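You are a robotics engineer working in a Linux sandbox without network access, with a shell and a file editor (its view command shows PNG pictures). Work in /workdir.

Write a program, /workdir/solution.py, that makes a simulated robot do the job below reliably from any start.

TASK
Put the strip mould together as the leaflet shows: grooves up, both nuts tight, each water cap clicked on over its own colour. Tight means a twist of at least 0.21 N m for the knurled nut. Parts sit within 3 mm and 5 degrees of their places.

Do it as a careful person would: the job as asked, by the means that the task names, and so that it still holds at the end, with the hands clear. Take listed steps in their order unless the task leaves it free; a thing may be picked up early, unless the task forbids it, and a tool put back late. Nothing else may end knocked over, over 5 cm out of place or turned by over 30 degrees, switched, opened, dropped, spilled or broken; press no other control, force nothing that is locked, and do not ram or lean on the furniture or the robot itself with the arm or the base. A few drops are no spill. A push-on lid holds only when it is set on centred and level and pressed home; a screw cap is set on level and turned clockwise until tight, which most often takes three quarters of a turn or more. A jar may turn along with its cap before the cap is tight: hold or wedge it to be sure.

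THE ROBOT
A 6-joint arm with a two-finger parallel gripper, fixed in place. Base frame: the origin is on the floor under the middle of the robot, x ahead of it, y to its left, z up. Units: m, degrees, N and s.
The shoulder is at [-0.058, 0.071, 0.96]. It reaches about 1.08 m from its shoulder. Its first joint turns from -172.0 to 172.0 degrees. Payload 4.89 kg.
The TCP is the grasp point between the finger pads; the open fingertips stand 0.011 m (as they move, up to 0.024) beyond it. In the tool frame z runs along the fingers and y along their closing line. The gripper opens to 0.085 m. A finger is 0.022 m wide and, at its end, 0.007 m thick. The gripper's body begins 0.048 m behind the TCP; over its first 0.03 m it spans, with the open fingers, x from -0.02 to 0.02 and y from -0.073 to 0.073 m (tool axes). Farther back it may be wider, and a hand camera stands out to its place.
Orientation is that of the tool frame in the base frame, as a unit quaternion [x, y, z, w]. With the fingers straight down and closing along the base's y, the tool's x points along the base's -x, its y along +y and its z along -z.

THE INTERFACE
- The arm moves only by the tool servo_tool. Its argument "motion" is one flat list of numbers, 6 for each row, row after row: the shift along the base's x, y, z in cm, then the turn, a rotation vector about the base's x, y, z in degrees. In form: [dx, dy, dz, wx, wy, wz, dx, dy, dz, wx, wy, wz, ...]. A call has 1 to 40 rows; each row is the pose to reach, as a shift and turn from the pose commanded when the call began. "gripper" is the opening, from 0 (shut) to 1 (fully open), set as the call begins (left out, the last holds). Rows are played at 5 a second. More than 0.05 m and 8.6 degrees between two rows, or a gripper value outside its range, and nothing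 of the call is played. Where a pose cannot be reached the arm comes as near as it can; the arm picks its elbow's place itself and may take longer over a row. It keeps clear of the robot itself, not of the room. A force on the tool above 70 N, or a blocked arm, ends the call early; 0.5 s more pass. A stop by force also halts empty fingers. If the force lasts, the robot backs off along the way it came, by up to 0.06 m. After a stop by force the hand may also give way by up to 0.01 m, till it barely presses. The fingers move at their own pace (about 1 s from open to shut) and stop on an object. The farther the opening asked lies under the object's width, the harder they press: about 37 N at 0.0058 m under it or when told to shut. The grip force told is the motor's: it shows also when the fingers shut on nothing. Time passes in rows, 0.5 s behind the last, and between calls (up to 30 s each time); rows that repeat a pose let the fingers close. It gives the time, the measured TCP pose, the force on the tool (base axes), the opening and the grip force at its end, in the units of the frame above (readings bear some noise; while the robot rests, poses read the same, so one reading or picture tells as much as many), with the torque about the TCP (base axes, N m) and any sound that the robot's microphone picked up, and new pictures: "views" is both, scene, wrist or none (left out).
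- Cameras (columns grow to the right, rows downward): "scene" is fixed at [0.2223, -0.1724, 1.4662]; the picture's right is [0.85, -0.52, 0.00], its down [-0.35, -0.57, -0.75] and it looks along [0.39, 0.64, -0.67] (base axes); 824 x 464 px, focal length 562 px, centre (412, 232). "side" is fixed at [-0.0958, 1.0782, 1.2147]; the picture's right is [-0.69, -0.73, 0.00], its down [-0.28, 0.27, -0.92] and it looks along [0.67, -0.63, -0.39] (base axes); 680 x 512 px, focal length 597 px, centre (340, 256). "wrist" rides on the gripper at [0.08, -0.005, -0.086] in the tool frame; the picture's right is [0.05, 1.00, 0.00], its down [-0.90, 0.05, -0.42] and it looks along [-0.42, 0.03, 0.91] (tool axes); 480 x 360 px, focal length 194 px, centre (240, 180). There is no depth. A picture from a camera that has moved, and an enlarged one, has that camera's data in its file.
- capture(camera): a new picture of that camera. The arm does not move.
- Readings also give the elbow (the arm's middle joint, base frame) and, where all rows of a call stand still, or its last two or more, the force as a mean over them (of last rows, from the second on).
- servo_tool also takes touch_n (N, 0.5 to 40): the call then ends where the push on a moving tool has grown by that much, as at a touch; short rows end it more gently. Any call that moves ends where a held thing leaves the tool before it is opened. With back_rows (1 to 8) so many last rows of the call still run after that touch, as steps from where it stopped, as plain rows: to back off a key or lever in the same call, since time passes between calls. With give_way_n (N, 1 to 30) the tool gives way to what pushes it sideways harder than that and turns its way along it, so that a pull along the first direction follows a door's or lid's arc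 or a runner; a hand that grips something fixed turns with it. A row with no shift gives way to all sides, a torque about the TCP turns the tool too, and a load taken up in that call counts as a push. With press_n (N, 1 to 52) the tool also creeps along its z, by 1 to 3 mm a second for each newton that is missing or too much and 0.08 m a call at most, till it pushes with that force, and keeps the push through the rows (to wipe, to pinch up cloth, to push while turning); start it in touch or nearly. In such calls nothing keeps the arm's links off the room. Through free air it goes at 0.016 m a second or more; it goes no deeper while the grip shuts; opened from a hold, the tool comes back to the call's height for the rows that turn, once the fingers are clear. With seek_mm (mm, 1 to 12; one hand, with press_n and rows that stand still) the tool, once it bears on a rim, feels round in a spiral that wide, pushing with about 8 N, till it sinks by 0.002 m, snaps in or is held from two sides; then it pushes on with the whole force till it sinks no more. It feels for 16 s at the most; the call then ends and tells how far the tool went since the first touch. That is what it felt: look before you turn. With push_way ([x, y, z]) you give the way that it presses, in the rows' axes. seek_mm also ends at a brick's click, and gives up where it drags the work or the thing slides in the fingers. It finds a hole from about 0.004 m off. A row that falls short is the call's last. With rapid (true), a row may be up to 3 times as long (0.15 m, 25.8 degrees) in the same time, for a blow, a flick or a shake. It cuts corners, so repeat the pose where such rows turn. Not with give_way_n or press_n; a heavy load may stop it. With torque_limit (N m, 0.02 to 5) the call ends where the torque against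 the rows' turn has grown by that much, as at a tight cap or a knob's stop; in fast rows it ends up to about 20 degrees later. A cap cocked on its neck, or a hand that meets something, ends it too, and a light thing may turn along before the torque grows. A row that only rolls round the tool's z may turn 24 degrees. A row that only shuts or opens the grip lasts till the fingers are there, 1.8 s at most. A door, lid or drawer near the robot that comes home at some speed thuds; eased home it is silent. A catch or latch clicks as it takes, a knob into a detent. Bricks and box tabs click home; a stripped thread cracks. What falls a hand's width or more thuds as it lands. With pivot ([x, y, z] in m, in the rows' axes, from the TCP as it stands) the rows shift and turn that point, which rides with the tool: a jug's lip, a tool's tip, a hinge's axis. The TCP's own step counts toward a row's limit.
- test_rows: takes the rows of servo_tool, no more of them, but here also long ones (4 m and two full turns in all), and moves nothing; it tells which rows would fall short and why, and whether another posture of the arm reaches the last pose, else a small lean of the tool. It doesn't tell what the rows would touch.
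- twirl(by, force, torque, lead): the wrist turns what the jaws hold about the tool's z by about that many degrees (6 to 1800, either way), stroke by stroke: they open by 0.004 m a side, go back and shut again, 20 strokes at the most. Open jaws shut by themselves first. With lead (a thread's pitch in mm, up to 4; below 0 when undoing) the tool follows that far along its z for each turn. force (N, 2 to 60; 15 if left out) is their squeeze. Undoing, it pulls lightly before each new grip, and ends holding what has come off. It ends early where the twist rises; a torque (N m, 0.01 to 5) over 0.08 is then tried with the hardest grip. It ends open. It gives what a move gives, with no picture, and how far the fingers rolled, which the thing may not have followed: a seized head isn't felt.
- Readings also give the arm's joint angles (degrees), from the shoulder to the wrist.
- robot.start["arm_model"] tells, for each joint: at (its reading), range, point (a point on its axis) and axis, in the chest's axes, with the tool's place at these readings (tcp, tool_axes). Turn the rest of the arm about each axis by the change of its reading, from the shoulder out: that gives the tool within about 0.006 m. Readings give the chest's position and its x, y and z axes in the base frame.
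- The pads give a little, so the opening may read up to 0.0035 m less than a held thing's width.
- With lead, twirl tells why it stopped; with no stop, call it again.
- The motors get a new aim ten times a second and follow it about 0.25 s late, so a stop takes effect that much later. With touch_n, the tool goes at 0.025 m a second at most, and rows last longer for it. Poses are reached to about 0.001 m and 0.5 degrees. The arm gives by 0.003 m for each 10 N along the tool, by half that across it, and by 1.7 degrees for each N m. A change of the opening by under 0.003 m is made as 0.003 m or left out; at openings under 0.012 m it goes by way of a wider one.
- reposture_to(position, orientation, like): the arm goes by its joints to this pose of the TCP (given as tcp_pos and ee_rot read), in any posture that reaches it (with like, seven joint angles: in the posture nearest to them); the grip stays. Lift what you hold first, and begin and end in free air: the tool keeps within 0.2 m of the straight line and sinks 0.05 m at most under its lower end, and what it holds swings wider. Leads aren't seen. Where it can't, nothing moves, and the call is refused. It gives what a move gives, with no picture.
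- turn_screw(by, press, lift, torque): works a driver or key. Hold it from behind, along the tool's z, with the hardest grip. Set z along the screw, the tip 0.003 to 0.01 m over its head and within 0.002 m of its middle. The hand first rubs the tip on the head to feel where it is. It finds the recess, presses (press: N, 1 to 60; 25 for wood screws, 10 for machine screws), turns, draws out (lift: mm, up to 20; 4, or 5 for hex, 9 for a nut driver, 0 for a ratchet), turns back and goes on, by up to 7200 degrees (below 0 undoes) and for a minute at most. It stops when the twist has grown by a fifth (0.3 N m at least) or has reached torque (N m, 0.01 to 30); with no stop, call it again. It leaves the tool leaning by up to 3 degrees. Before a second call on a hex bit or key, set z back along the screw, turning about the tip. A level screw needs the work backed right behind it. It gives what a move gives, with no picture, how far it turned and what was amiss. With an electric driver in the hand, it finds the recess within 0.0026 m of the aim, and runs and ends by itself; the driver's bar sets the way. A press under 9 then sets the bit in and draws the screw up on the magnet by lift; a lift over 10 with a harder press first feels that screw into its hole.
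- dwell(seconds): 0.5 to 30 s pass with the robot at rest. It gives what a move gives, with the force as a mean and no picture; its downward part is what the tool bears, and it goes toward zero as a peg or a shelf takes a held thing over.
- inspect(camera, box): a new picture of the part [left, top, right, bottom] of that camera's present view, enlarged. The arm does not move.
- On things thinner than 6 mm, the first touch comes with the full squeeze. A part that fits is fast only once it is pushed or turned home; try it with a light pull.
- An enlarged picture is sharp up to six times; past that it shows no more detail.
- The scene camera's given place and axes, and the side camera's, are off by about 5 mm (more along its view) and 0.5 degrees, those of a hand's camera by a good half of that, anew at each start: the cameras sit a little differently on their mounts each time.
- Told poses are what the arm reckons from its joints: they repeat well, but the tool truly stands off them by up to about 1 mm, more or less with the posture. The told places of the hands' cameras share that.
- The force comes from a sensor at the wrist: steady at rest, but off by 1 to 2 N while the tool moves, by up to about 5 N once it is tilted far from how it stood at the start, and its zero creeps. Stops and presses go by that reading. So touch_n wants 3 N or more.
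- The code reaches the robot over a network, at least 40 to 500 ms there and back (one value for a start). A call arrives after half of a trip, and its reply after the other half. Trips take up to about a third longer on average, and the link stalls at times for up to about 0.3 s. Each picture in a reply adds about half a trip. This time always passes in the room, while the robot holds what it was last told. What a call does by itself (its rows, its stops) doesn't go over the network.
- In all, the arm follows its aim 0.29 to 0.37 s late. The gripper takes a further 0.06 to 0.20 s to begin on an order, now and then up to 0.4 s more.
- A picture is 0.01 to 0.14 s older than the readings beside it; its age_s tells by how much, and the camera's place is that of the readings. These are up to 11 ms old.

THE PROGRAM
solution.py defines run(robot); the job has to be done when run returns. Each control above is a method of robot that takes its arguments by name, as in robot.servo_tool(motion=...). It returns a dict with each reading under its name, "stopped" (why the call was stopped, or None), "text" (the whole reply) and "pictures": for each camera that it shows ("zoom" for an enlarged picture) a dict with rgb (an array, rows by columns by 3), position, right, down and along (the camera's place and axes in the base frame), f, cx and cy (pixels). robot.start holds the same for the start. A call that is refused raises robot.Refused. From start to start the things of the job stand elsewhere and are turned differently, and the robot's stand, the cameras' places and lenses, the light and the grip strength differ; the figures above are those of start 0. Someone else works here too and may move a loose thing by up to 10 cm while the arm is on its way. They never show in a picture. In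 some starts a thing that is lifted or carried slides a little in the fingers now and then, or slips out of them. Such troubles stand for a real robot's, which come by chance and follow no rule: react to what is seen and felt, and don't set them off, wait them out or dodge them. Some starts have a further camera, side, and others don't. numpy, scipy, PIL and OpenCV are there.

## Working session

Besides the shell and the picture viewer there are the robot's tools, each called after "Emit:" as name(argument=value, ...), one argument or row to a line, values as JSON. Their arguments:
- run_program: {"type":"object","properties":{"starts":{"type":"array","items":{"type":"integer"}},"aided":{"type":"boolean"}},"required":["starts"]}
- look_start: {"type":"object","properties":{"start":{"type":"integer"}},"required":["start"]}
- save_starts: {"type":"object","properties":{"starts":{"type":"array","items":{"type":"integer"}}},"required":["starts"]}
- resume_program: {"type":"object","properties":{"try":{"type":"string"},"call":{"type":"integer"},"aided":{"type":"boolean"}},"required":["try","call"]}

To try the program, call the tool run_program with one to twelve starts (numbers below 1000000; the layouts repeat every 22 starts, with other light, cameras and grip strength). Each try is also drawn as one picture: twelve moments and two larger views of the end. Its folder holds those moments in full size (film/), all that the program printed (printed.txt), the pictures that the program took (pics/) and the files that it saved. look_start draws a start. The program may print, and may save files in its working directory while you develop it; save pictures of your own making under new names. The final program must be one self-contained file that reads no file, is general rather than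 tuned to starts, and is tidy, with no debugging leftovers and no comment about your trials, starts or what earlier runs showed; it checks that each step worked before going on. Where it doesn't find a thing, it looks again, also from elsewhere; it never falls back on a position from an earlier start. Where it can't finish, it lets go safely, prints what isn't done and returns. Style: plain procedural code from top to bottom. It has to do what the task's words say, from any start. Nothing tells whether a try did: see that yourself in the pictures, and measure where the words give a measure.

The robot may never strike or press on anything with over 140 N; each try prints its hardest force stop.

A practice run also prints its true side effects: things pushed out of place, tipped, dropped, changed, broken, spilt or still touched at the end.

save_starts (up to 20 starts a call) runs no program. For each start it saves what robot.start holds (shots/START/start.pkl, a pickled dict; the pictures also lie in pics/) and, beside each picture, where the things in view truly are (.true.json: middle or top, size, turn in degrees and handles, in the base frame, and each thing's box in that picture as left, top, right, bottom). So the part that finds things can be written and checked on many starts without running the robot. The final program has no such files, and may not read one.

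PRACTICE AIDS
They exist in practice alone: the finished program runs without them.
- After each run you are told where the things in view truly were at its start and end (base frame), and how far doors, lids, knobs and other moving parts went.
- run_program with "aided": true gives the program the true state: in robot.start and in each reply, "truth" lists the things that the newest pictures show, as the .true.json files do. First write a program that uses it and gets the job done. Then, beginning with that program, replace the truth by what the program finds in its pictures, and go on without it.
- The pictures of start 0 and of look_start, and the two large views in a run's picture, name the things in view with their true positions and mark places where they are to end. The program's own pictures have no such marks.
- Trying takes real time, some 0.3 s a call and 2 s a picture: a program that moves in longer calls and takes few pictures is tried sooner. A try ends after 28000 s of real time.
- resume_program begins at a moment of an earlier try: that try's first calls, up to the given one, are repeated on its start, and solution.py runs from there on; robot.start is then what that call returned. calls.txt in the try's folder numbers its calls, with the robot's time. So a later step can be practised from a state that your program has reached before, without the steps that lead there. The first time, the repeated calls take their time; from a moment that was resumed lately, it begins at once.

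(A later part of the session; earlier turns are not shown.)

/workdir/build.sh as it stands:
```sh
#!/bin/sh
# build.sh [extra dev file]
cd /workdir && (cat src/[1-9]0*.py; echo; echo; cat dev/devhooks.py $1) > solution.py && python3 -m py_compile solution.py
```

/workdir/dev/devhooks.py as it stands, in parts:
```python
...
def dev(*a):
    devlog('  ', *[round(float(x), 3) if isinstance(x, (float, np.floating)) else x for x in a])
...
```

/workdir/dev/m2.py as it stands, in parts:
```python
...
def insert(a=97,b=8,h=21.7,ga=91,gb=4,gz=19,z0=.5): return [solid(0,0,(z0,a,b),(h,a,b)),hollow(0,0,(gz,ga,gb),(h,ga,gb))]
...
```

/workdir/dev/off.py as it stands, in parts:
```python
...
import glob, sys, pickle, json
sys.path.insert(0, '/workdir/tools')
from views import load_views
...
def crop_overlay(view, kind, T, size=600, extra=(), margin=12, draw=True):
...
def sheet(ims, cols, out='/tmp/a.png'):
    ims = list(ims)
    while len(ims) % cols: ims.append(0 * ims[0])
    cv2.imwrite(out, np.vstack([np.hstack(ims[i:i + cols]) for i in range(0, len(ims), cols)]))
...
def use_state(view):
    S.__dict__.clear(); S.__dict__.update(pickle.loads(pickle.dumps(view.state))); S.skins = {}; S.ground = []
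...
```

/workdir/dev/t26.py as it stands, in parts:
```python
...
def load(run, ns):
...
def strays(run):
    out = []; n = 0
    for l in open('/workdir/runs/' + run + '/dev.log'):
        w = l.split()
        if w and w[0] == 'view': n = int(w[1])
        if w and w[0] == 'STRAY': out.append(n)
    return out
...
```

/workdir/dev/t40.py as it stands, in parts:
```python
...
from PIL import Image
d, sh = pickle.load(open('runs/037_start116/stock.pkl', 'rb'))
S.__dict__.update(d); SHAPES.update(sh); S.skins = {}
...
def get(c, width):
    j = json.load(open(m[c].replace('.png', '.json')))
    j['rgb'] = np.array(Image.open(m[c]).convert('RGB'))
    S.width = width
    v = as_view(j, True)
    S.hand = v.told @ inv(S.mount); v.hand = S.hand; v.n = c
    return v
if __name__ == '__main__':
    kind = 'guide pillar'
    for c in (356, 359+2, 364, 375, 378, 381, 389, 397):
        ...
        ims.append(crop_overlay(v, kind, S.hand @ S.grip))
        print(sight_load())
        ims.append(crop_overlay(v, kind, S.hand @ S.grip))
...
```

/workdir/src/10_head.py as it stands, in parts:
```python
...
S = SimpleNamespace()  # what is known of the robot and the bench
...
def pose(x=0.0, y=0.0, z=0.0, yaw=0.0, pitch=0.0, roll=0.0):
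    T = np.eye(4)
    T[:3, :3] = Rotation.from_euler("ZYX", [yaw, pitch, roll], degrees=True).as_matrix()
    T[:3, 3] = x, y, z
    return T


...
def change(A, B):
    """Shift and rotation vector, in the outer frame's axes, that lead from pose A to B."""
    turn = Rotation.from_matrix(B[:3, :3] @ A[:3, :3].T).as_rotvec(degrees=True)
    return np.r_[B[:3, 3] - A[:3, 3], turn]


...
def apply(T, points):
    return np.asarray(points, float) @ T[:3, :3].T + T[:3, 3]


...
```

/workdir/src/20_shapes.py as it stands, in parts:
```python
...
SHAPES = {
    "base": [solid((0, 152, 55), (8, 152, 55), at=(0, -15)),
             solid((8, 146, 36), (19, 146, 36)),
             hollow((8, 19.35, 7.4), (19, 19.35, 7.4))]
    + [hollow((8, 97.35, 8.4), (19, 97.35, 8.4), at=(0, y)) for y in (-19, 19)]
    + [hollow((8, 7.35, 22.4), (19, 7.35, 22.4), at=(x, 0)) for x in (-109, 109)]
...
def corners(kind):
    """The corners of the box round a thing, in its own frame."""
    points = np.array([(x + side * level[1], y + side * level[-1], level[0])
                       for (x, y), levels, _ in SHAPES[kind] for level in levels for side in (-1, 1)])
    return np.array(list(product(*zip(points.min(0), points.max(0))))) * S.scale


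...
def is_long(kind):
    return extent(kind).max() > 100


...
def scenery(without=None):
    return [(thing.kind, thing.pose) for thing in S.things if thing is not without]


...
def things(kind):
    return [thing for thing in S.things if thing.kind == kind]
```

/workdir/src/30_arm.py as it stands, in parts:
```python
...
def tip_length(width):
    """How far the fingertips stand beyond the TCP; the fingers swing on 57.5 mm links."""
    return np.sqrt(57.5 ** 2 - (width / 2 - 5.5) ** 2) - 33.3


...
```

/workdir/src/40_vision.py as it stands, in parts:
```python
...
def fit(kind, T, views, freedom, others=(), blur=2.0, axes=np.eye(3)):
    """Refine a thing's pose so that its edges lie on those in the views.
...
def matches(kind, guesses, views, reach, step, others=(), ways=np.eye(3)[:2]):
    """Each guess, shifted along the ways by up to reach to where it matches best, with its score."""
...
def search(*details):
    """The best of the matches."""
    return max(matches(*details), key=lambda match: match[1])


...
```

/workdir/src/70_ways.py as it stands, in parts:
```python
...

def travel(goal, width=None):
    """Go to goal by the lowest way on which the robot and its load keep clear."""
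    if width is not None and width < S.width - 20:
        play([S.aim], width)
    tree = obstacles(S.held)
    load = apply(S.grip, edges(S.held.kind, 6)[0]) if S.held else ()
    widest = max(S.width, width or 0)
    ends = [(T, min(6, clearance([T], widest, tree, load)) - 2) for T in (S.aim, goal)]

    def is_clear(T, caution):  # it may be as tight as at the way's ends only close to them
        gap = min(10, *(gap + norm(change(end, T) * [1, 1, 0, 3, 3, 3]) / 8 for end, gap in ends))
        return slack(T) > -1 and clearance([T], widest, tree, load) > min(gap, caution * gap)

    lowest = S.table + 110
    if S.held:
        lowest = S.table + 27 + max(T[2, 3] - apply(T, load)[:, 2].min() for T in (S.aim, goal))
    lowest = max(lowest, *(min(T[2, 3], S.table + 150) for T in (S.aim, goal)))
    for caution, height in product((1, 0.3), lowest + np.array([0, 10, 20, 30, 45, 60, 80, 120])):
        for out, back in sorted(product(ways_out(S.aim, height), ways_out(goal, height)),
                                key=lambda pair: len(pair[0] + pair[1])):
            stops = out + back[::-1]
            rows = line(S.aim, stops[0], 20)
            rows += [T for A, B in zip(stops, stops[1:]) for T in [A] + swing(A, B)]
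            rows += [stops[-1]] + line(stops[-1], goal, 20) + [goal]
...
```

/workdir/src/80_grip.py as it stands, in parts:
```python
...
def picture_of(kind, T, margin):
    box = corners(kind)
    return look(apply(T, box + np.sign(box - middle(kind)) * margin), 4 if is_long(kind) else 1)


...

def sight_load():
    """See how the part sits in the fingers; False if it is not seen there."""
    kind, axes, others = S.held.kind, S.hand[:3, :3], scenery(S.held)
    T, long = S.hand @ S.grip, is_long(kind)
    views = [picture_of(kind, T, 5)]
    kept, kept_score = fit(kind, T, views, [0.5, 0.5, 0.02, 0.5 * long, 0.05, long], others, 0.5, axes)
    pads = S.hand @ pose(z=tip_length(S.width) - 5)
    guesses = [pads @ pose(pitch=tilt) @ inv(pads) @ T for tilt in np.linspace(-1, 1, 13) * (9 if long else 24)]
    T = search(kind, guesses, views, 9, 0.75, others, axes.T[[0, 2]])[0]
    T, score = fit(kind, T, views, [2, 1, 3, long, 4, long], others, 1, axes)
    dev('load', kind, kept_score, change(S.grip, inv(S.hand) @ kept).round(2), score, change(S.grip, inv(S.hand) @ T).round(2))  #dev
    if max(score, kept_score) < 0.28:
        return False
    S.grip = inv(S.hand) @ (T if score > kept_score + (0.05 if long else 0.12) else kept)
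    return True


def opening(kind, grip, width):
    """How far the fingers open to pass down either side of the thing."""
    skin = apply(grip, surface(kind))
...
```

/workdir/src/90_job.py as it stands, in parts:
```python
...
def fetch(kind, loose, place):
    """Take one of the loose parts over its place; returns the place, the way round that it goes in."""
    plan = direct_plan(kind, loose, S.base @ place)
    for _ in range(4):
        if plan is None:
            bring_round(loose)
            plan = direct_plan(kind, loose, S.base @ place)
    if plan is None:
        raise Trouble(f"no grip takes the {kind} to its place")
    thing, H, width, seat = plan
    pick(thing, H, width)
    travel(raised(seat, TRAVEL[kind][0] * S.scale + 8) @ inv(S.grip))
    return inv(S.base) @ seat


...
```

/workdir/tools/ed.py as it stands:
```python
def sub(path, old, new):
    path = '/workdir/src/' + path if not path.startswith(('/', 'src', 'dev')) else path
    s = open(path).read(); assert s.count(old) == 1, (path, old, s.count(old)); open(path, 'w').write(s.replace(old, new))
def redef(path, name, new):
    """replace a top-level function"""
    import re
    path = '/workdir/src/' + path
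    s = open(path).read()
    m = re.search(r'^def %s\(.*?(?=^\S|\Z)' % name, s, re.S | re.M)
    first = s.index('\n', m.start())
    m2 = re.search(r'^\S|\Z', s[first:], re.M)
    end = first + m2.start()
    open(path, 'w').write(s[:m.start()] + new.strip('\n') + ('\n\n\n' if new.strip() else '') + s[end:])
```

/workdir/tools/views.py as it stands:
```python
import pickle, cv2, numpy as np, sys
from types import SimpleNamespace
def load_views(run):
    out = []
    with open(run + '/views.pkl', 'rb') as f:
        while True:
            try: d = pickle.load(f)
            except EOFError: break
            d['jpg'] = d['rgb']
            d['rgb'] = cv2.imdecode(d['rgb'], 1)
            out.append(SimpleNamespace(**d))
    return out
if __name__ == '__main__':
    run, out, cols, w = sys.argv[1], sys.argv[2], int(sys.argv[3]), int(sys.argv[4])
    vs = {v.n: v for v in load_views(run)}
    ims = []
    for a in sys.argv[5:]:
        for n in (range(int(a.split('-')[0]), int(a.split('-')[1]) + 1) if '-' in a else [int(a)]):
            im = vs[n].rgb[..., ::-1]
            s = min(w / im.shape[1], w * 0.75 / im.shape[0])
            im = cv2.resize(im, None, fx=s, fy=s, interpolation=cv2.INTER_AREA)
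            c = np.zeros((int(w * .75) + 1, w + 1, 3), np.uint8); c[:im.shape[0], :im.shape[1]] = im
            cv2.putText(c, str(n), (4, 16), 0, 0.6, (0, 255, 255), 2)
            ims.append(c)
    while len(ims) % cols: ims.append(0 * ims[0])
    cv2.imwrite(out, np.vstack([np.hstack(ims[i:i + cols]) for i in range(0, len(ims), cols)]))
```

View /tmp/a.png

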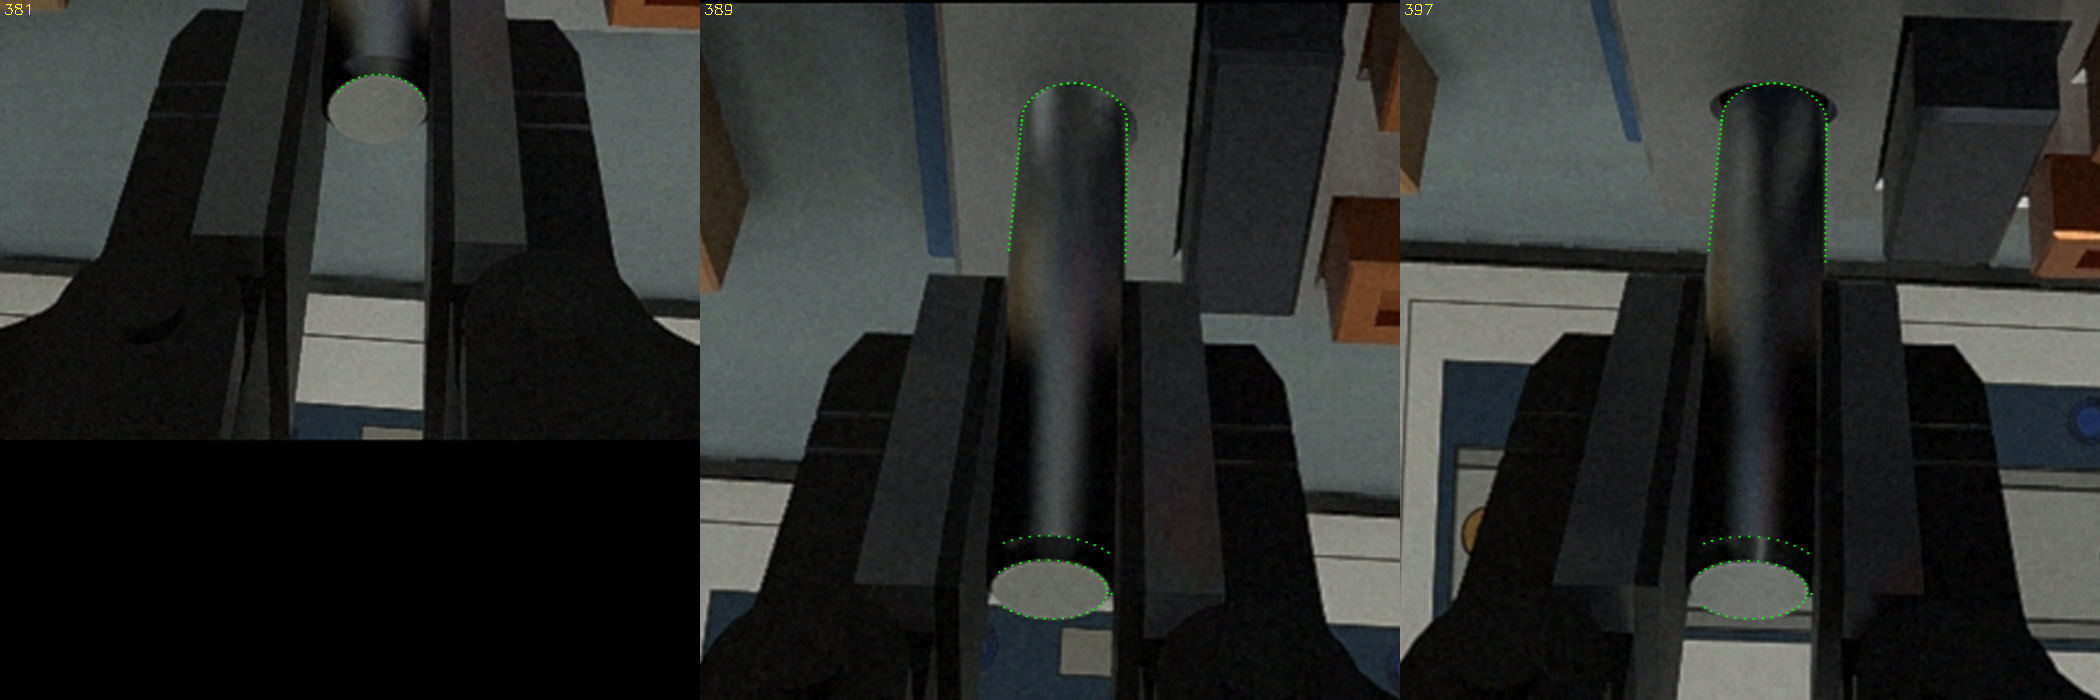

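```bash
cd /workdir && cat > dev/t41.py <<'E'
__name__ = 'x'
exec(open('/workdir/dev/t40.py').read())
kind = 'guide pillar'
v = get(378, 10.5)
th = min(things(kind), key=lambda t: norm(t.pose[:2, 3] - S.hand[:2, 3]))
S.held = th; G = inv(S.hand) @ th.pose
ims = []
v = get(381, 10.5)
T = S.hand @ G; axes = S.hand[:3, :3]
pads = S.hand @ pose(z=tip_length(S.width) - 5)
out = []
t0 = time.time()
for tilt, x, z in product((-8, 0, 8), range(-2, 11, 2), range(-4, 11, 2)):
    U = pads @ pose(x, 0, z, pitch=tilt) @ inv(pads) @ T
    U2, s2 = fit(kind, U, [v], [2, 1, 3, 0, 4, 0], [], 1, axes)
    out.append((s2, U2))
print((time.time() - t0) / len(out))
for s2, U2 in sorted(out, key=lambda e: -e[0])[:14]:
    print(round(s2, 3), change(G, inv(S.hand) @ U2).round(1), 'at pads', (inv(pads) @ U2 @ inv(T) @ pads)[:3, 3].round(1), 'coarse', round(matches(kind, [U2], [v], 0, 0.75, [], axes.T[[0, 2]])[0][1], 3))
ims = [crop_overlay(v, kind, U, 700, margin=30) for _, U in sorted(out, key=lambda e: -e[0])[:2]]
sheet(ims, 2)
E
python3 dev/t41.py
```

```text
0.010634405272347587
0.406 [ 6.4 -0.6 -7.1  0.   8.6  0. ] at pads [ 0.6 -0.6 -6.7] coarse 0.314
0.398 [ 7.2 -0.6 -5.5  0.   9.9  0. ] at pads [ 0.5 -0.6 -5.1] coarse 0.315
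0.395 [ 7.1 -0.6 -5.9  0.   8.4  0. ] at pads [ 1.5 -0.6 -5.6] coarse 0.316
0.389 [-3.3 -0.3 16.4  0.   2.6 -0. ] at pads [-5.  -0.3 16.4] coarse 0.301
0.384 [ 1.5 -0.7 -8.1  0.  -2.  -0. ] at pads [ 2.8 -0.7 -8. ] coarse 0.325
0.38 [-6.3 -0.5  7.   0.  -7.6 -0. ] at pads [-1.2 -0.5  7.4] coarse 0.316
0.378 [ 6.6 -0.7 -5.1 -0.   6.3  0. ] at pads [ 2.3 -0.7 -4.9] coarse 0.312
0.376 [-4.  -0.4  1.6  0.  -0.6 -0. ] at pads [-3.5 -0.4  1.6] coarse 0.258
0.374 [ 6.7 -0.7 -5.2  0.   6.4  0. ] at pads [ 2.3 -0.7 -5. ] coarse 0.31
0.373 [ 6.5 -0.7 -4.9 -0.   6.6  0. ] at pads [ 2.1 -0.7 -4.7] coarse 0.301
0.372 [ 3.6 -0.7 -5.3  0.   0.1 -0. ] at pads [ 3.5 -0.7 -5.3] coarse 0.345
0.372 [ 7.1 -0.6 -1.6 -0.   7.5  0. ] at pads [ 2.1 -0.6 -1.4] coarse 0.281
0.372 [ 1.8 -0.7 -8.6  0.  -1.4 -0. ] at pads [ 2.8 -0.7 -8.6] coarse 0.323
0.37 [-5.8 -0.5  4.2  0.  -8.  -0. ] at pads [-0.4 -0.5  4.7] coarse 0.293
```

View /tmp/a.png

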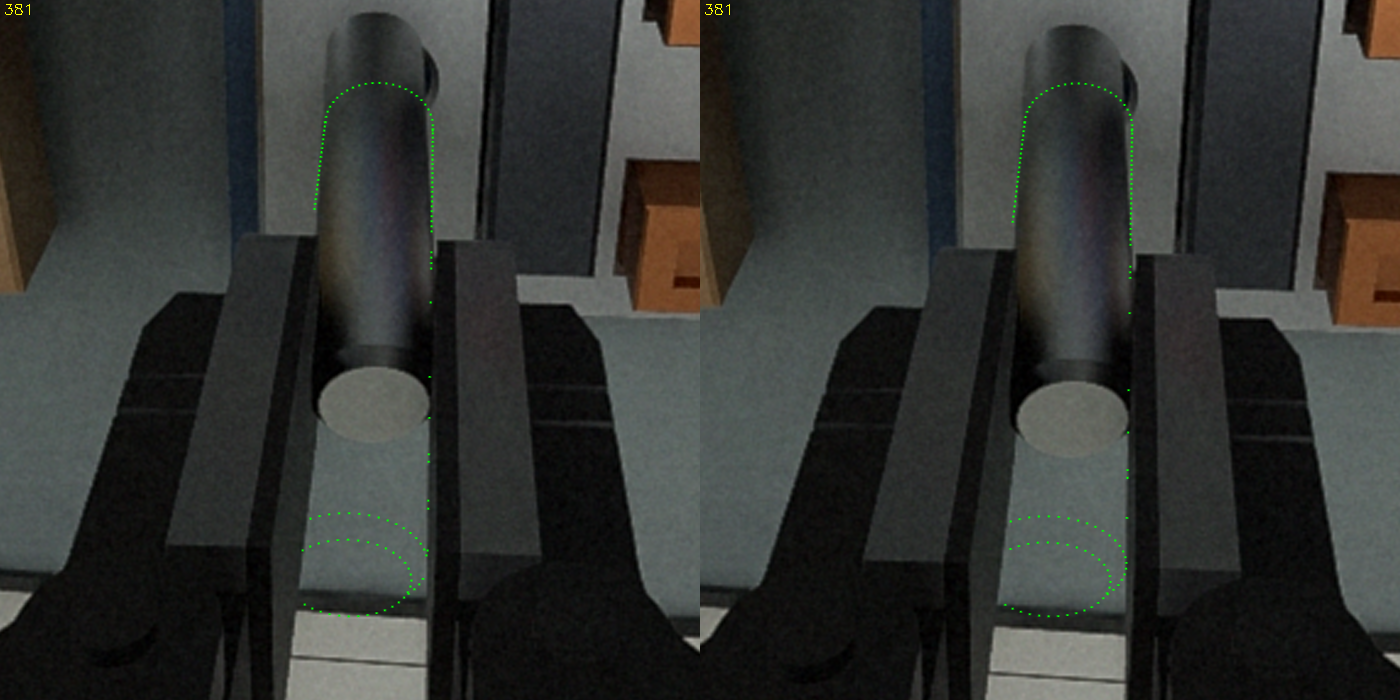

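```bash
cd /workdir && sed -i 's/product((-8, 0, 8), range(-2, 11, 2), range(-4, 11, 2))/product(range(-8, 25, 4), range(-8, 9, 2), range(0, 20, 1))/' dev/t41.py && python3 dev/t41.py
```

```text
0.010094683700137668
0.466 [15.1 -0.5 -4.4 -0.  29.1  0. ] at pads [-3.8 -0.5  0.2] coarse 0.359
0.451 [15.  -0.5 -4.9 -0.  25.6  0. ] at pads [-1.8 -0.5 -1.3] coarse 0.361
0.435 [14.  -0.5 -2.6 -0.  25.7  0. ] at pads [-2.8 -0.5  1. ] coarse 0.347
0.433 [-14.1  -0.3  22.5   0.   -3.3  -0. ] at pads [-11.9  -0.3  22.6] coarse 0.355
0.429 [-14.4  -0.3  22.3   0.   -3.8  -0. ] at pads [-11.8  -0.3  22.4] coarse 0.333
0.429 [-14.1  -0.3  22.4   0.   -3.4   0. ] at pads [-11.8  -0.3  22.5] coarse 0.345
0.429 [-14.2  -0.3  22.6   0.   -3.3  -0. ] at pads [-12.   -0.3  22.7] coarse 0.355
0.428 [-14.1  -0.3  22.4   0.   -3.4  -0. ] at pads [-11.8  -0.3  22.5] coarse 0.354
0.426 [-13.8  -0.3  21.8   0.   -3.6  -0. ] at pads [-11.4  -0.3  22. ] coarse 0.344
0.422 [14.  -0.5 -2.5 -0.  25.7  0. ] at pads [-2.8 -0.5  1.1] coarse 0.348
0.415 [14.  -0.5 -3.3 -0.  22.7  0. ] at pads [-0.9 -0.5 -0.5] coarse 0.345
0.413 [ 9.9 -0.5 -4.8 -0.  20.2  0. ] at pads [-3.4 -0.5 -2.6] coarse 0.248
0.412 [11.6 -0.5 -3.2 -0.  22.3  0. ] at pads [-3.1 -0.5 -0.5] coarse 0.283
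0.412 [11.5 -0.5 -3.   0.  22.3 -0. ] at pads [-3.2 -0.5 -0.3] coarse 0.284
```

View /tmp/a.png

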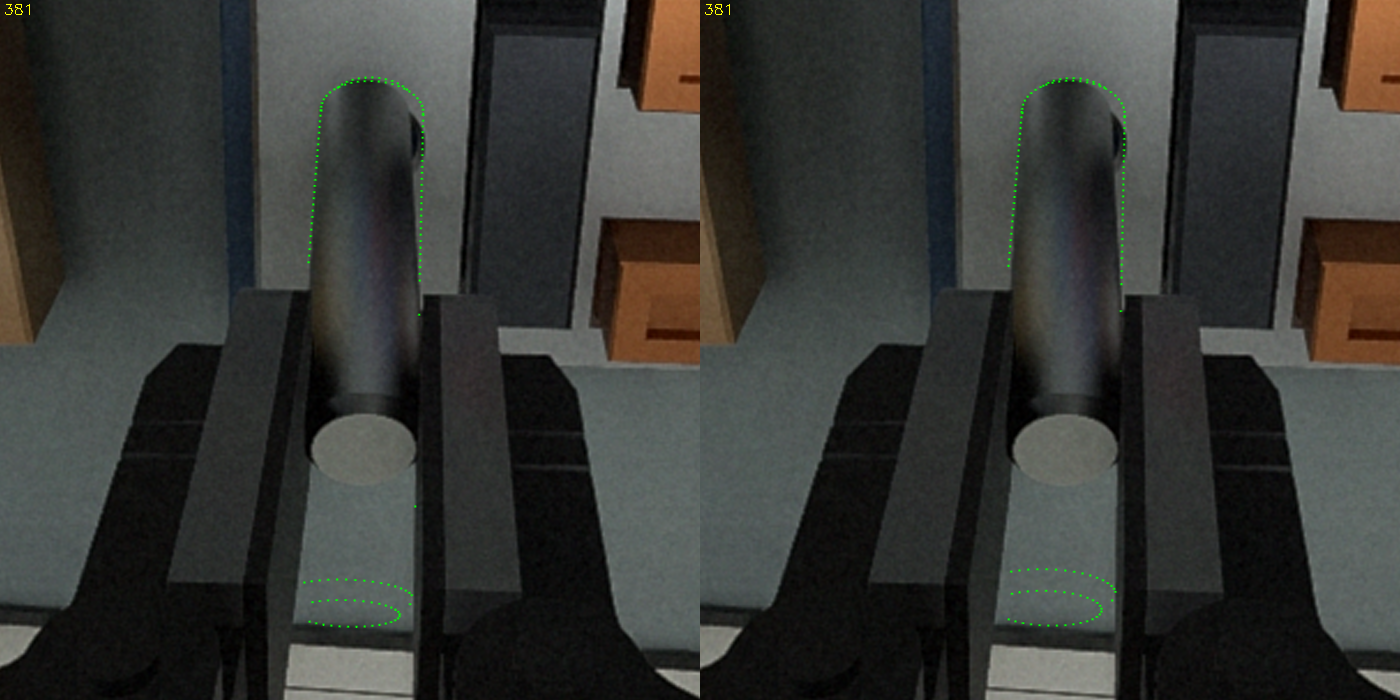

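```bash
cd /workdir && sed -i 's/^S.held = th; G = inv(S.hand) @ th.pose/S.held = th; G = inv(S.hand) @ th.pose; G[1, 3] = -0.6/' dev/t41.py && sed -i 's/product(range(-8, 25, 4), range(-8, 9, 2), range(0, 20, 1))/product(range(-8, 25, 4), range(-8, 9, 2), range(0, 20, 1), (-0.6, 0))/; s/for tilt, x, z in/for tilt, x, z, y in/; s/pose(x, 0, z, pitch=tilt)/pose(x, y, z, pitch=tilt)/; s/\[2, 1, 3, 0, 4, 0\]/[2, 1, 3, 1, 4, 0]/' dev/t41.py && python3 dev/t41.py
```

```text
0.009416303884835891
0.832 [ 6.5 -2.1 10.2  2.5  7.4  0.3] at pads [ 1.4 -0.4 10.5] coarse 0.504
0.832 [ 6.4 -2.1 10.2  2.5  7.5  0.3] at pads [ 1.4 -0.4 10.5] coarse 0.504
0.832 [ 6.4 -2.1 10.2  2.5  7.5  0.1] at pads [ 1.4 -0.4 10.6] coarse 0.504
0.831 [ 6.4 -2.1 10.2  2.5  7.5  0.2] at pads [ 1.4 -0.4 10.5] coarse 0.504
0.831 [ 6.4 -2.1 10.2  2.5  7.5  0.1] at pads [ 1.4 -0.4 10.6] coarse 0.504
0.831 [ 6.4 -2.1 10.2  2.5  7.5  0.1] at pads [ 1.4 -0.4 10.5] coarse 0.504
0.831 [ 6.4 -2.1 10.3  2.5  7.5  0.4] at pads [ 1.4 -0.4 10.6] coarse 0.504
0.831 [ 6.4 -2.1 10.2  2.5  7.5  0.1] at pads [ 1.4 -0.4 10.6] coarse 0.504
0.83 [ 6.4 -2.1 10.2  2.5  7.5  0.1] at pads [ 1.4 -0.4 10.5] coarse 0.504
0.83 [ 6.4 -2.1 10.3  2.5  7.5  0.4] at pads [ 1.4 -0.4 10.6] coarse 0.504
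0.83 [ 6.4 -2.1 10.2  2.5  7.5  0.2] at pads [ 1.4 -0.4 10.6] coarse 0.504
0.83 [ 6.4 -2.1 10.2  2.5  7.5  0.3] at pads [ 1.4 -0.4 10.6] coarse 0.504
0.83 [ 6.4 -2.1 10.3  2.5  7.5  0.4] at pads [ 1.4 -0.4 10.6] coarse 0.504
0.83 [ 6.4 -2.1 10.3  2.5  7.5  0.3] at pads [ 1.4 -0.4 10.6] coarse 0.504
```

View /tmp/a.png

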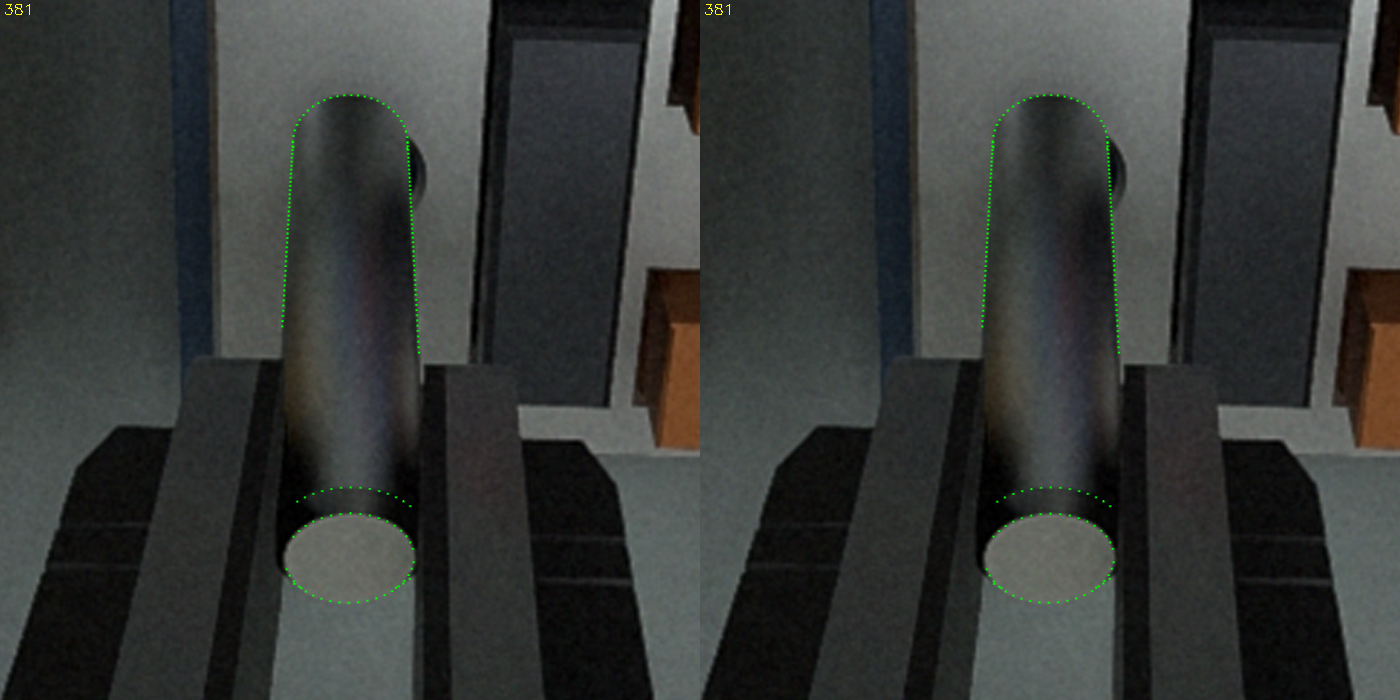

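```bash
cd /workdir && cp -r src src_bak_037 && python3 - <<'E'
import sys; sys.path.insert(0,'/workdir/tools')
from ed import *
redef('80_grip.py', 'sight_load', '''def sight_load():
    """See how the part sits in the fingers; False if it is not seen there."""
    kind, axes, others = S.held.kind, S.hand[:3, :3], scenery(S.held)
    T, long = S.hand @ S.grip, is_long(kind)
    views = [picture_of(kind, T, 5)]
    kept, kept_score = fit(kind, T, views, [0.5, 0.5, 0.02, 0.5 * long, 0.05, long], others, 0.5, axes)
    pads, slid = S.hand @ pose(z=tip_length(S.width) - 5), kept_score < 0.42
    guesses = [pads @ pose(pitch=tilt) @ inv(pads) @ T for tilt in np.linspace(-1, 1, 13) * (9 if long else 24)]
    rough = [search(kind, guesses, views, 9, 0.75, others, axes.T[[0, 2]])]
    for way in (-7, 0, 7, 14) if slid else ():
        rough += matches(kind, pose(*axes[:, 2] * way) @ guesses, views, 3.75, 0.75, others, axes.T[[0, 2]])
    T, score = max((fit(kind, guess, views, [2, 1, 3, long or slid, 4, long], others, 1, axes) for guess, _ in rough),
                   key=lambda match: match[1])
    dev('load', kind, kept_score, change(S.grip, inv(S.hand) @ kept).round(2), score, change(S.grip, inv(S.hand) @ T).round(2))  #dev
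    if max(score, kept_score) < 0.28:
        return False
    S.grip = inv(S.hand) @ (T if score > kept_score + (0.05 if long else 0.12) else kept)
    return True
''')
E
cat > dev/t42.py <<'E'
__name__ = 'x'
exec(open('/workdir/dev/t40.py').read())
kind = 'guide pillar'
v = get(378, 10.5)
th = min(things(kind), key=lambda t: norm(t.pose[:2, 3] - S.hand[:2, 3]))
S.held = th; G = inv(S.hand) @ th.pose; G[1, 3] = -0.6
for c in (381, 389, 397):
    v = get(c, 10.5); picture_of = lambda *a: v; S.grip = G.copy()
    t0 = time.time(); sight_load(); print(time.time() - t0)
for run_ in sorted(glob.glob('/workdir/runs/0[23]*/views.pkl')):
    run_ = os.path.dirname(run_)
    todo = []; n = 0
    for l in open(run_ + '/dev.log'):
        w = l.split()
        if w and w[0] == 'view': n = int(w[1])
        if w and w[0] == 'load' and float(w[3]) < 0.42: todo.append((n, ' '.join(w)))
    if not todo: continue
    vs = {v.n: v for v in load_views(run_)}
    SHAPES['leaflet'] = pickle.load(open(run_ + '/stock.pkl', 'rb'))[1]['leaflet']
    for n, l in todo:
        v = vs[n]; use_state(v); picture_of = lambda *a: v
        print(run_[-12:], n); print('   ' + l)
        t0 = time.time()
        try: sight_load()
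        except Exception as e: print('ERR', repr(e))
        print('   %.1f s' % (time.time() - t0))
    del vs
E
timeout 570 python3 dev/t42.py 2>&1 | sed 's/  */ /g'
```

```text
 load guide pillar 0.296 [ 0.94 -0.79 0. 0. -0. 0. ] 0.831 [ 6.43 -2.1 10.22 2.53 7.46 0.27]
1.3069241046905518
 load guide pillar 0.279 [ 0.37 0.16 -0. -0. 0.01 -0. ] 0.731 [ 9.64 -0.13 -2.59 0.29 15.92 0.03]
1.275341510772705
 load guide pillar 0.288 [ 0.22 0.15 -0. -0. -0. -0. ] 0.774 [ 9.56 0.02 -2.37 0.05 16.15 0.01]
1.255889892578125
/027_start74 41
 load runner block 0.283 [-0.03 -0.63 -0. -0. 0.02 0. ] 0.722 [ 7.14 -0.14 -9.96 -0. -0.47 0. ]
 load runner block 0.289 [-0.02 -0.62 -0. -0. 0.02 0. ] 0.772 [ 7.17 -0.04 -10.07 -0.31 -0.58 0.03]
 3.7 s
/027_start77 150
 load red cap 0.174 [-0.03 0.78 -0. -0. 0. 0. ] 0.62 [-0.07 -0.17 -2.49 -0. 0.82 0. ]
 load red cap 0.173 [-0.14 0.64 -0. -0. 0. -0. ] 0.628 [-0.04 -0.2 -2.53 0.12 0.86 -0. ]
 1.7 s
/027_start79 82
 load guide bush 0.375 [ 1.35 0.25 0. -0. 0.07 0. ] 0.703 [ 0.62 0.22 2.63 -0. 3.64 0. ]
 load guide bush 0.374 [ 1.35 0.25 0. -0. 0.07 -0. ] 0.707 [0.64 0.19 2.61 0.14 3.64 0. ]
 2.0 s
Traceback (most recent call last):
 File "/workdir/dev/t42.py", line 13, in <module>
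 for l in open(run_ + '/dev.log'):
 ~~~~^^^^^^^^^^^^^^^^^^^
FileNotFoundError: [Errno 2] No such file or directory: '/workdir/runs/029_start81/dev.log'
```

```bash
cd /workdir && sed -i "s|    todo = \[\]; n = 0|    todo = []; n = 0\n    if not os.path.exists(run_ + '/dev.log') or not os.path.exists(run_ + '/stock.pkl'): continue|" dev/t42.py && timeout 570 python3 dev/t42.py 2>&1 | sed 's/  */ /g' | tail -n +19
```

```text
035_start104 80
 load guide pillar 0.206 [ 1.05 -0.65 0. -0. -0.02 -0. ] 0.287 [ 14.22 -0.14 -12.39 -0. 18.64 -0. ]
 load guide pillar 0.21 [ 0.98 -0.63 0. -0. -0.02 0. ] 0.442 [ 14.07 0.81 -12.65 -1.9 17.65 -0.4 ]
 2.2 s
035_start105 109
 load guide pillar 0.247 [-0.75 0.46 -0. 0. 0.01 0. ] 0.764 [ 7.45 0.14 -0.1 -0. 11.8 0. ]
 load guide pillar 0.202 [ 0.43 0.2 -0. 0. 0. 0. ] 0.829 [ 7.52 0.04 -0.24 0.23 11.71 0.03]
 1.7 s
035_start110 155
 load knurled nut 0.122 [-0.63 -0.01 -0. 0. -0.01 -0. ] 0.615 [ 0.14 0.46 4.35 0. 1.47 -0. ]
 load knurled nut 0.11 [-0.44 -0.54 -0. 0. -0. -0. ] 0.623 [0.21 0.45 4.29 0.02 1.6 0. ]
 2.1 s
035_start111 56
 load cavity insert 0.151 [ 0.04 -0.22 0.02 0.3 -0.11 -0.18] 0.43 [ 5.98 1.12 4.14 0.18 4.59 -0.82]
 load cavity insert 0.151 [ 0.03 -0.3 0.01 0.34 -0.12 -0.17] 0.76 [-3.26 -0.85 -2.76 0.89 -2.88 0.36]
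 4.5 s
035_start112 80
 load guide pillar 0.325 [ 1.16 0.26 -0. 0. 0.04 -0. ] 0.517 [10.13 0.09 -4.73 -0. 12.16 0. ]
 load guide pillar 0.305 [ 1.13 0.28 -0. -0. 0.03 -0. ] 0.752 [ 6.97 0.09 -2.9 0.09 10.48 0.01]
 1.6 s
037_start116 165
 load blue cap 0.336 [-1.6 -0.3 -0.01 0. -0.02 0. ] 0.697 [ 0.41 -0.22 -2.26 0. 0. 0. ]
 load blue cap 0.345 [-1.63 -0.33 -0.01 0. -0.02 0. ] 0.703 [ 0.39 -0.26 -2.24 0.13 0. -0. ]
 1.6 s
```

```bash
cd /workdir && grep -n -B22 -A14 "view 80 " runs/035_start104/dev.log | sed 's/  */ /g' | cut -c1-200 | grep -v "^[0-9]*- \(still\|lump\)"; cat > /tmp/t.py <<'E'
exec(open('/workdir/dev/off.py').read())
run_ = 'runs/035_start104'
vs = {v.n: v for v in load_views(run_)}
SHAPES['leaflet'] = pickle.load(open(run_ + '/stock.pkl', 'rb'))[1]['leaflet']
ims = []
for n in (78, 80):
    v = vs[n]; use_state(v); picture_of = lambda *a: v
    if S.held:
        ims.append(crop_overlay(v, S.held.kind, S.hand @ S.grip, 500, margin=50)); sight_load(); ims.append(crop_overlay(v, S.held.kind, S.hand @ S.grip, 500, margin=50))
sheet(ims, 4)
E
python3 /tmp/t.py
```

```text
464- base 0.554 [-0.6 -0.13 -0.03 0. 0. 0.12]
465- mv t=651 n=1 {} p [-126.3 1. 79.4] err [ 0.28 -0.02 -0.45 0.09 0.01 -0.06] F [ 0.1 0.3 -0.5] T [-0.03 0.03 -0.01] w 11.5 g 42
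466- mv t=653 n=9 {'touch_n': 10} p [-126.3 1. 65.9] err [ 0.28 -0.02 2.64 0.09 0.01 -0.06] F [ 0.8 -1.5 5.7] T [-0.04 -0.02 -0.01] w 11.5 g 42
467- LOWERED guide pillar (0, 0) [ 0.28 -0.02 0.64 0.09 0.01 -0.06] 0.636
468- mv t=655 n=1 {'gripper': 0.229} p [-126.3 1. 65.9] err [ 0.28 -0.02 2.64 0.09 0.01 -0.06] F [0.1 0.1 0.4] T [ 0.01 -0.01 0. ] w 19.9 g 0
469- mv t=657 n=5 {} p [-126.5 0.9 108. ] err [ 0.05 -0.08 -0.4 0.09 0.01 -0.06] F [-0.3 0.2 -1.1] T [-0.04 -0.06 -0.02] w 19.9 g 0
470- view 77 (360, 480) f 866 real 1648
471- seated guide pillar 0.752 [0.06 0.5 0. 0. 0. 0. ]
472-===== guide pillar [125. 0.]
473- plan 0 15.147
474- travel height 111.847 stops 1 1
475- mv t=662 n=14 {'gripper': 0.253} p [215.9 -23.2 111.3] err [-0.15 -0.03 -0.5 0.02 0.11 -0.12] F [-0.3 0.2 -0.5] T [-0.03 -0.14 -0.03] w 19.9 g 0
476- view 78 (360, 480) f 866 real 1657
477- there guide pillar 0.741 [-0.15 -0.11 0. 0. 0. 0. ]
478- mv t=665 n=10 {'touch_n': 6} p [215.8 -23.3 61.7] err [-0.11 -0.01 -0.1 0.02 0.11 -0.12] F [-0.5 0.2 -0.1] T [-0.02 -0.08 0. ] w 19.9 g 0
479- mv t=666 n=1 {'gripper': 0.0} p [215.8 -23.3 61.6] err [-0.11 -0.01 -0.2 0.02 0.11 -0.12] F [-0.6 0.3 -0.1] T [-0.06 -0.06 0. ] w 11.5 g 42
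480- view 79 (360, 480) f 693 real 1660
481- there guide pillar 0.577 [0.54 0.01 0. 0. 0. 0. ]
482- grip -0.04 [-0.14 -0.59 -0.21 0. 0. 0. ]
483- mv t=668 n=5 {} p [216. -23.7 79.1] err [ 0.16 -0.34 -0.69 0.02 0.11 -0.11] F [-0. 0.6 -1.9] T [-0.06 -0.01 -0.02] w 11.1 g 41
484- travel height 85.086 stops 1 1
485- mv t=671 n=8 {} p [125.6 0.3 86.4] err [ 0.66 0.43 1.36 -0.05 -0.8 0.23] F [ 5.8 -0. 0.9] T [-0.09 -0.4 0. ] w 13.7 g 42
486: view 80 (360, 480) f 693 real 1665
487- load guide pillar 0.206 [ 1.05 -0.65 0. -0. -0.02 -0. ] 0.287 [ 14.22 -0.14 -12.39 -0. 18.64 -0. ]
488- view 81 (720, 960) f 693 real 1669
489- base 0.527 [ 0.65 -0.43 0.05 0. 0. -0.07]
490- mv t=674 n=1 {} p [125.3 1.5 82.7] err [ 1.04 0.61 2.66 -0.03 -0.92 0.3 ] F [5. 0.2 4. ] T [-0.04 -0.48 0.01] w 13.7 g 42
491- mv t=677 n=9 {'touch_n': 10} p [124.9 1.4 70.6] err [ 0.62 0.46 7.14 0.2 -0.81 0.19] F [-0.1 0. -0.9] T [-0.01 -0.03 -0.01] w 0.0 g 31 stopped in row 9: the force on the tool changed by as much a
492- LOWERED guide pillar (0, 0) [ 0.62 0.46 5.14 0.2 -0.81 0.19] 5.139
493- mv t=678 n=1 {'gripper': 0.094} p [124.2 1. 70.8] err [-0.05 0.11 0.2 0.36 0. 0.18] F [ 0.1 0.2 -0.7] T [-0.02 -0.02 -0.01] w 8.0 g 0
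494- mv t=683 n=4 {} p [124.5 1.2 106.1] err [0.19 0.28 0.49 0.34 0. 0.17] F [ 0.2 -0.1 -1.4] T [ 0.02 0.04 -0.01] w 8.0 g 0
495- mv t=684 n=4 {'gripper': 0.0} p [125.7 -0.3 108.9] err [ 0.19 -0.32 0.26 0.03 0.46 0.19] F [-0. -0. -0.9] T [-0.03 0.01 -0.03] w 0.0 g 34
496- mv t=688 n=14 {'touch_n': 10} p [125.5 -0.1 83.4] err [ 0.02 -0.1 0.76 0.03 0.46 0.19] F [-0. 0.5 0.1] T [-0.06 -0.02 -0.01] w 0.0 g 33
497-TROUBLE no guide pillar is felt in its place
498- mv t=690 n=5 {} p [125.4 -0.1 83.5] err [-0.08 -0.09 0.86 0.03 0.46 0.19] F [-0.1 0.5 0.1] T [-0.06 0.01 -0.01] w 0.0 g 34
499- mv t=692 n=4 {} p [125.5 -0.3 113.3] err [-0.01 -0.3 0.62 0.02 0.43 0.18] F [-0. -0.1 -0.8] T [ 0.03 -0.02 -0.01] w 0.0 g 34
500- travel height 150.0 stops 1 1
   load guide pillar 0.21 [ 0.98 -0.63  0.   -0.   -0.02  0.  ] 0.442 [ 14.07   0.81 -12.65  -1.9   17.65  -0.4 ]
```

View /tmp/a.png

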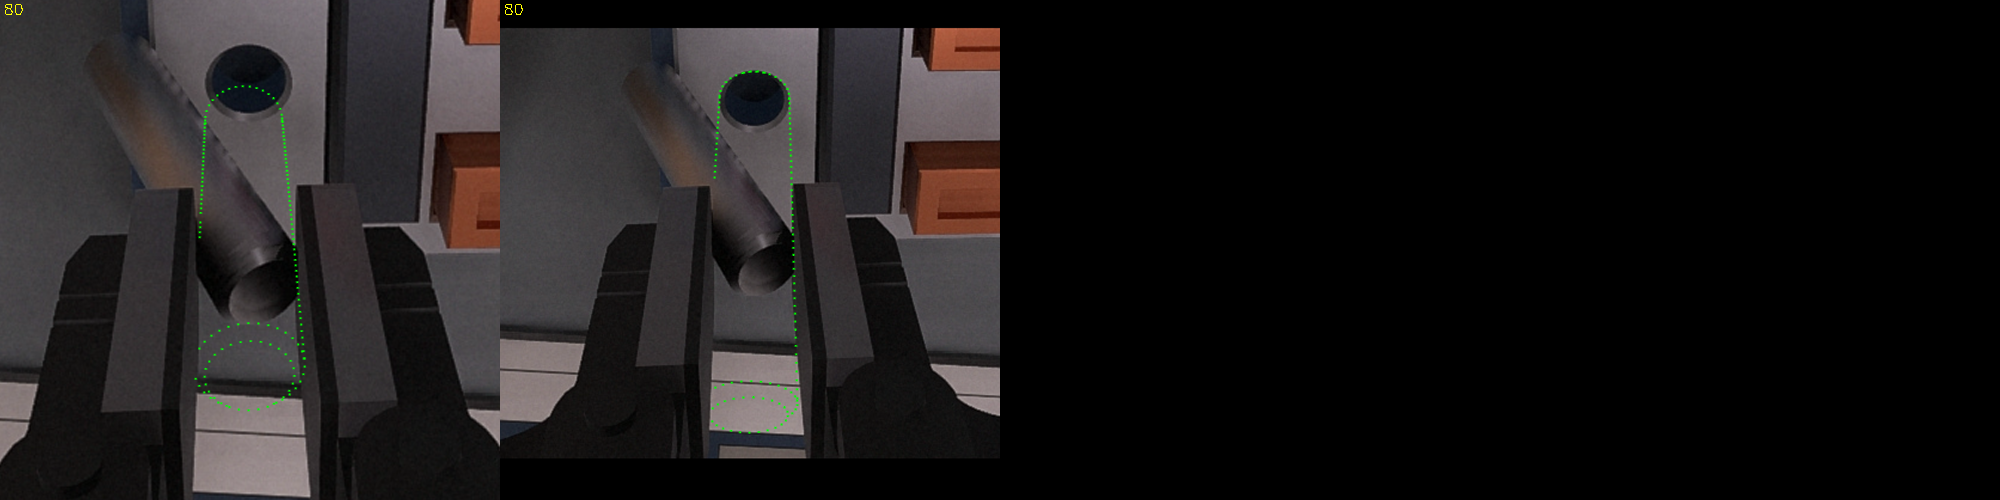

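```bash
cd /workdir && grep -h " load " runs/0[23]*/dev.log | sed 's/  */ /g' | python3 -c "
import sys,re,numpy as np,collections
d=collections.defaultdict(list)
for l in sys.stdin:
    m=re.match(r' load (\w+ \w+) ([\d.]+) \[(.*?)\] ([\d.]+) \[(.*?)\]',l)
    if m: d[m[1]].append((float(m[2]),float(m[4])))
for k,v in d.items(): print(k,len(v),np.percentile(v,[0,3,10,50],axis=0).T.round(2).tolist())"; grep -h "travel height" runs/037_start118/dev.log | head -40 | tr '\n' ';' | sed 's/travel height//g; s/  */ /g'
```

```text
runner block 47 [[0.28, 0.57, 0.63, 0.71], [0.54, 0.6, 0.64, 0.72]]
cavity insert 287 [[0.15, 0.53, 0.57, 0.67], [0.43, 0.58, 0.62, 0.69]]
end stop 102 [[0.5, 0.62, 0.67, 0.77], [0.59, 0.65, 0.71, 0.79]]
guide pillar 116 [[0.21, 0.43, 0.53, 0.67], [0.29, 0.42, 0.48, 0.62]]
top plate 95 [[0.48, 0.52, 0.54, 0.6], [0.52, 0.55, 0.56, 0.62]]
guide bush 82 [[0.38, 0.46, 0.54, 0.6], [0.6, 0.61, 0.63, 0.67]]
sprue bush 38 [[0.52, 0.57, 0.64, 0.71], [0.63, 0.65, 0.69, 0.74]]
locating ring 40 [[0.49, 0.5, 0.52, 0.59], [0.5, 0.52, 0.54, 0.6]]
knurled nut 73 [[0.12, 0.47, 0.49, 0.54], [0.57, 0.58, 0.59, 0.64]]
blue cap 69 [[0.34, 0.54, 0.55, 0.6], [0.55, 0.57, 0.6, 0.66]]
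red cap 68 [[0.17, 0.52, 0.55, 0.62], [0.56, 0.59, 0.61, 0.66]]
 150.0 stops 1 1; 65.401 stops 1 1; 110.0 stops 1 1; 112.102 stops 1 1; 111.128 stops 1 1; 87.886 stops 1 1; 110.0 stops 1 1; 87.302 stops 1 1; 111.124 stops 1 1; 63.302 stops 1 3; 110.0 stops 1 1; 61.341 stops 2 1; 110.0 stops 1 1; 83.003 stops 2 2; 113.457 stops 1 1; 106.775 stops 3 2; 113.457 stops 1 1; 87.173 stops 1 1; 110.177 stops 1 1; 93.801 stops 1 1; 110.0 stops 1 1; 109.403 stops 1 1; 110.267 stops 1 1; 109.902 stops 1 1; 110.766 stops 1 1; 87.249 stops 2 2; 111.194 stops 1 1; 86.124 stops 1 2; 110.193 stops 1 1; 93.148 stops 1 1; 150.0 stops 1 1; 150.0 stops 1 1; 92.85 stops 1 1; 150.0 stops 1 1; 149.913 stops 1 1; 76.871 stops 1 1; 117.6 stops 1 1; 67.073 stops 1 1; 117.61 stops 1 1; 96.671 stops 1 1;
```

```bash
cd /workdir && python3 - <<'E'
import sys; sys.path.insert(0,'/workdir/tools')
from ed import *
sub('80_grip.py', '''    if max(score, kept_score) < 0.28:
        return False
    S.grip = inv(S.hand) @ (T if score > kept_score + (0.05 if long else 0.12) else kept)
    return True
''', '''    if score < max(0.46, kept_score + (0.05 if long else 0.12)):
        T, score = kept, kept_score
    if score > 0.28:
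        S.grip = inv(S.hand) @ T
    return score > 0.28
''')
sub('70_ways.py', '''def travel(goal, width=None):''', '''def sag():
    """The room to leave under the held part, which may slide down in the fingers."""
    return np.clip(tip_length(S.width) - apply(S.grip, corners(S.held.kind))[:, 2].min(), 8, 22)


def travel(goal, width=None):''')
sub('70_ways.py', 'lowest = S.table + 27 + max(', 'lowest = S.table + 19 + sag() + max(')
sub('90_job.py', 'TRAVEL[kind][0] * S.scale + 8)', 'TRAVEL[kind][0] * S.scale + sag())')
E
./build.sh && (timeout 570 python3 dev/t36.py $(seq 92 102) > /tmp/t36a.log 2>&1 & timeout 570 python3 dev/t36.py $(seq 103 113) > /tmp/t36b.log 2>&1; wait); cat /tmp/t36a.log /tmp/t36b.log | grep -i -E "LAYOUT|trouble|error|rows" | tr '\n' ' '
```

```text
LAYOUT 4   rows 1869 LAYOUT 5   rows 2228 LAYOUT 6   rows 2217 LAYOUT 7   rows 2173 LAYOUT 8   rows 2070 LAYOUT 9   rows 1834 LAYOUT 10   rows 1866 LAYOUT 11   rows 2040 LAYOUT 12   TROUBLE knurled nut [60.  0.] no knurled nut is found ['put_in']   rows 2131 LAYOUT 13   rows 1848 LAYOUT 14   rows 2285 LAYOUT 15   rows 1933 LAYOUT 16   rows 1834 LAYOUT 17   rows 2099 LAYOUT 18   rows 2092 LAYOUT 19   rows 2108 LAYOUT 20   rows 1838 LAYOUT 21   rows 2063 LAYOUT 0   rows 2150 LAYOUT 1   rows 1943 LAYOUT 2   rows 1978 LAYOUT 3   rows 1900 
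```

```bash
cd /workdir && ./build.sh && grep -c "dropped on purpose" solution.py
```

```text
0
```

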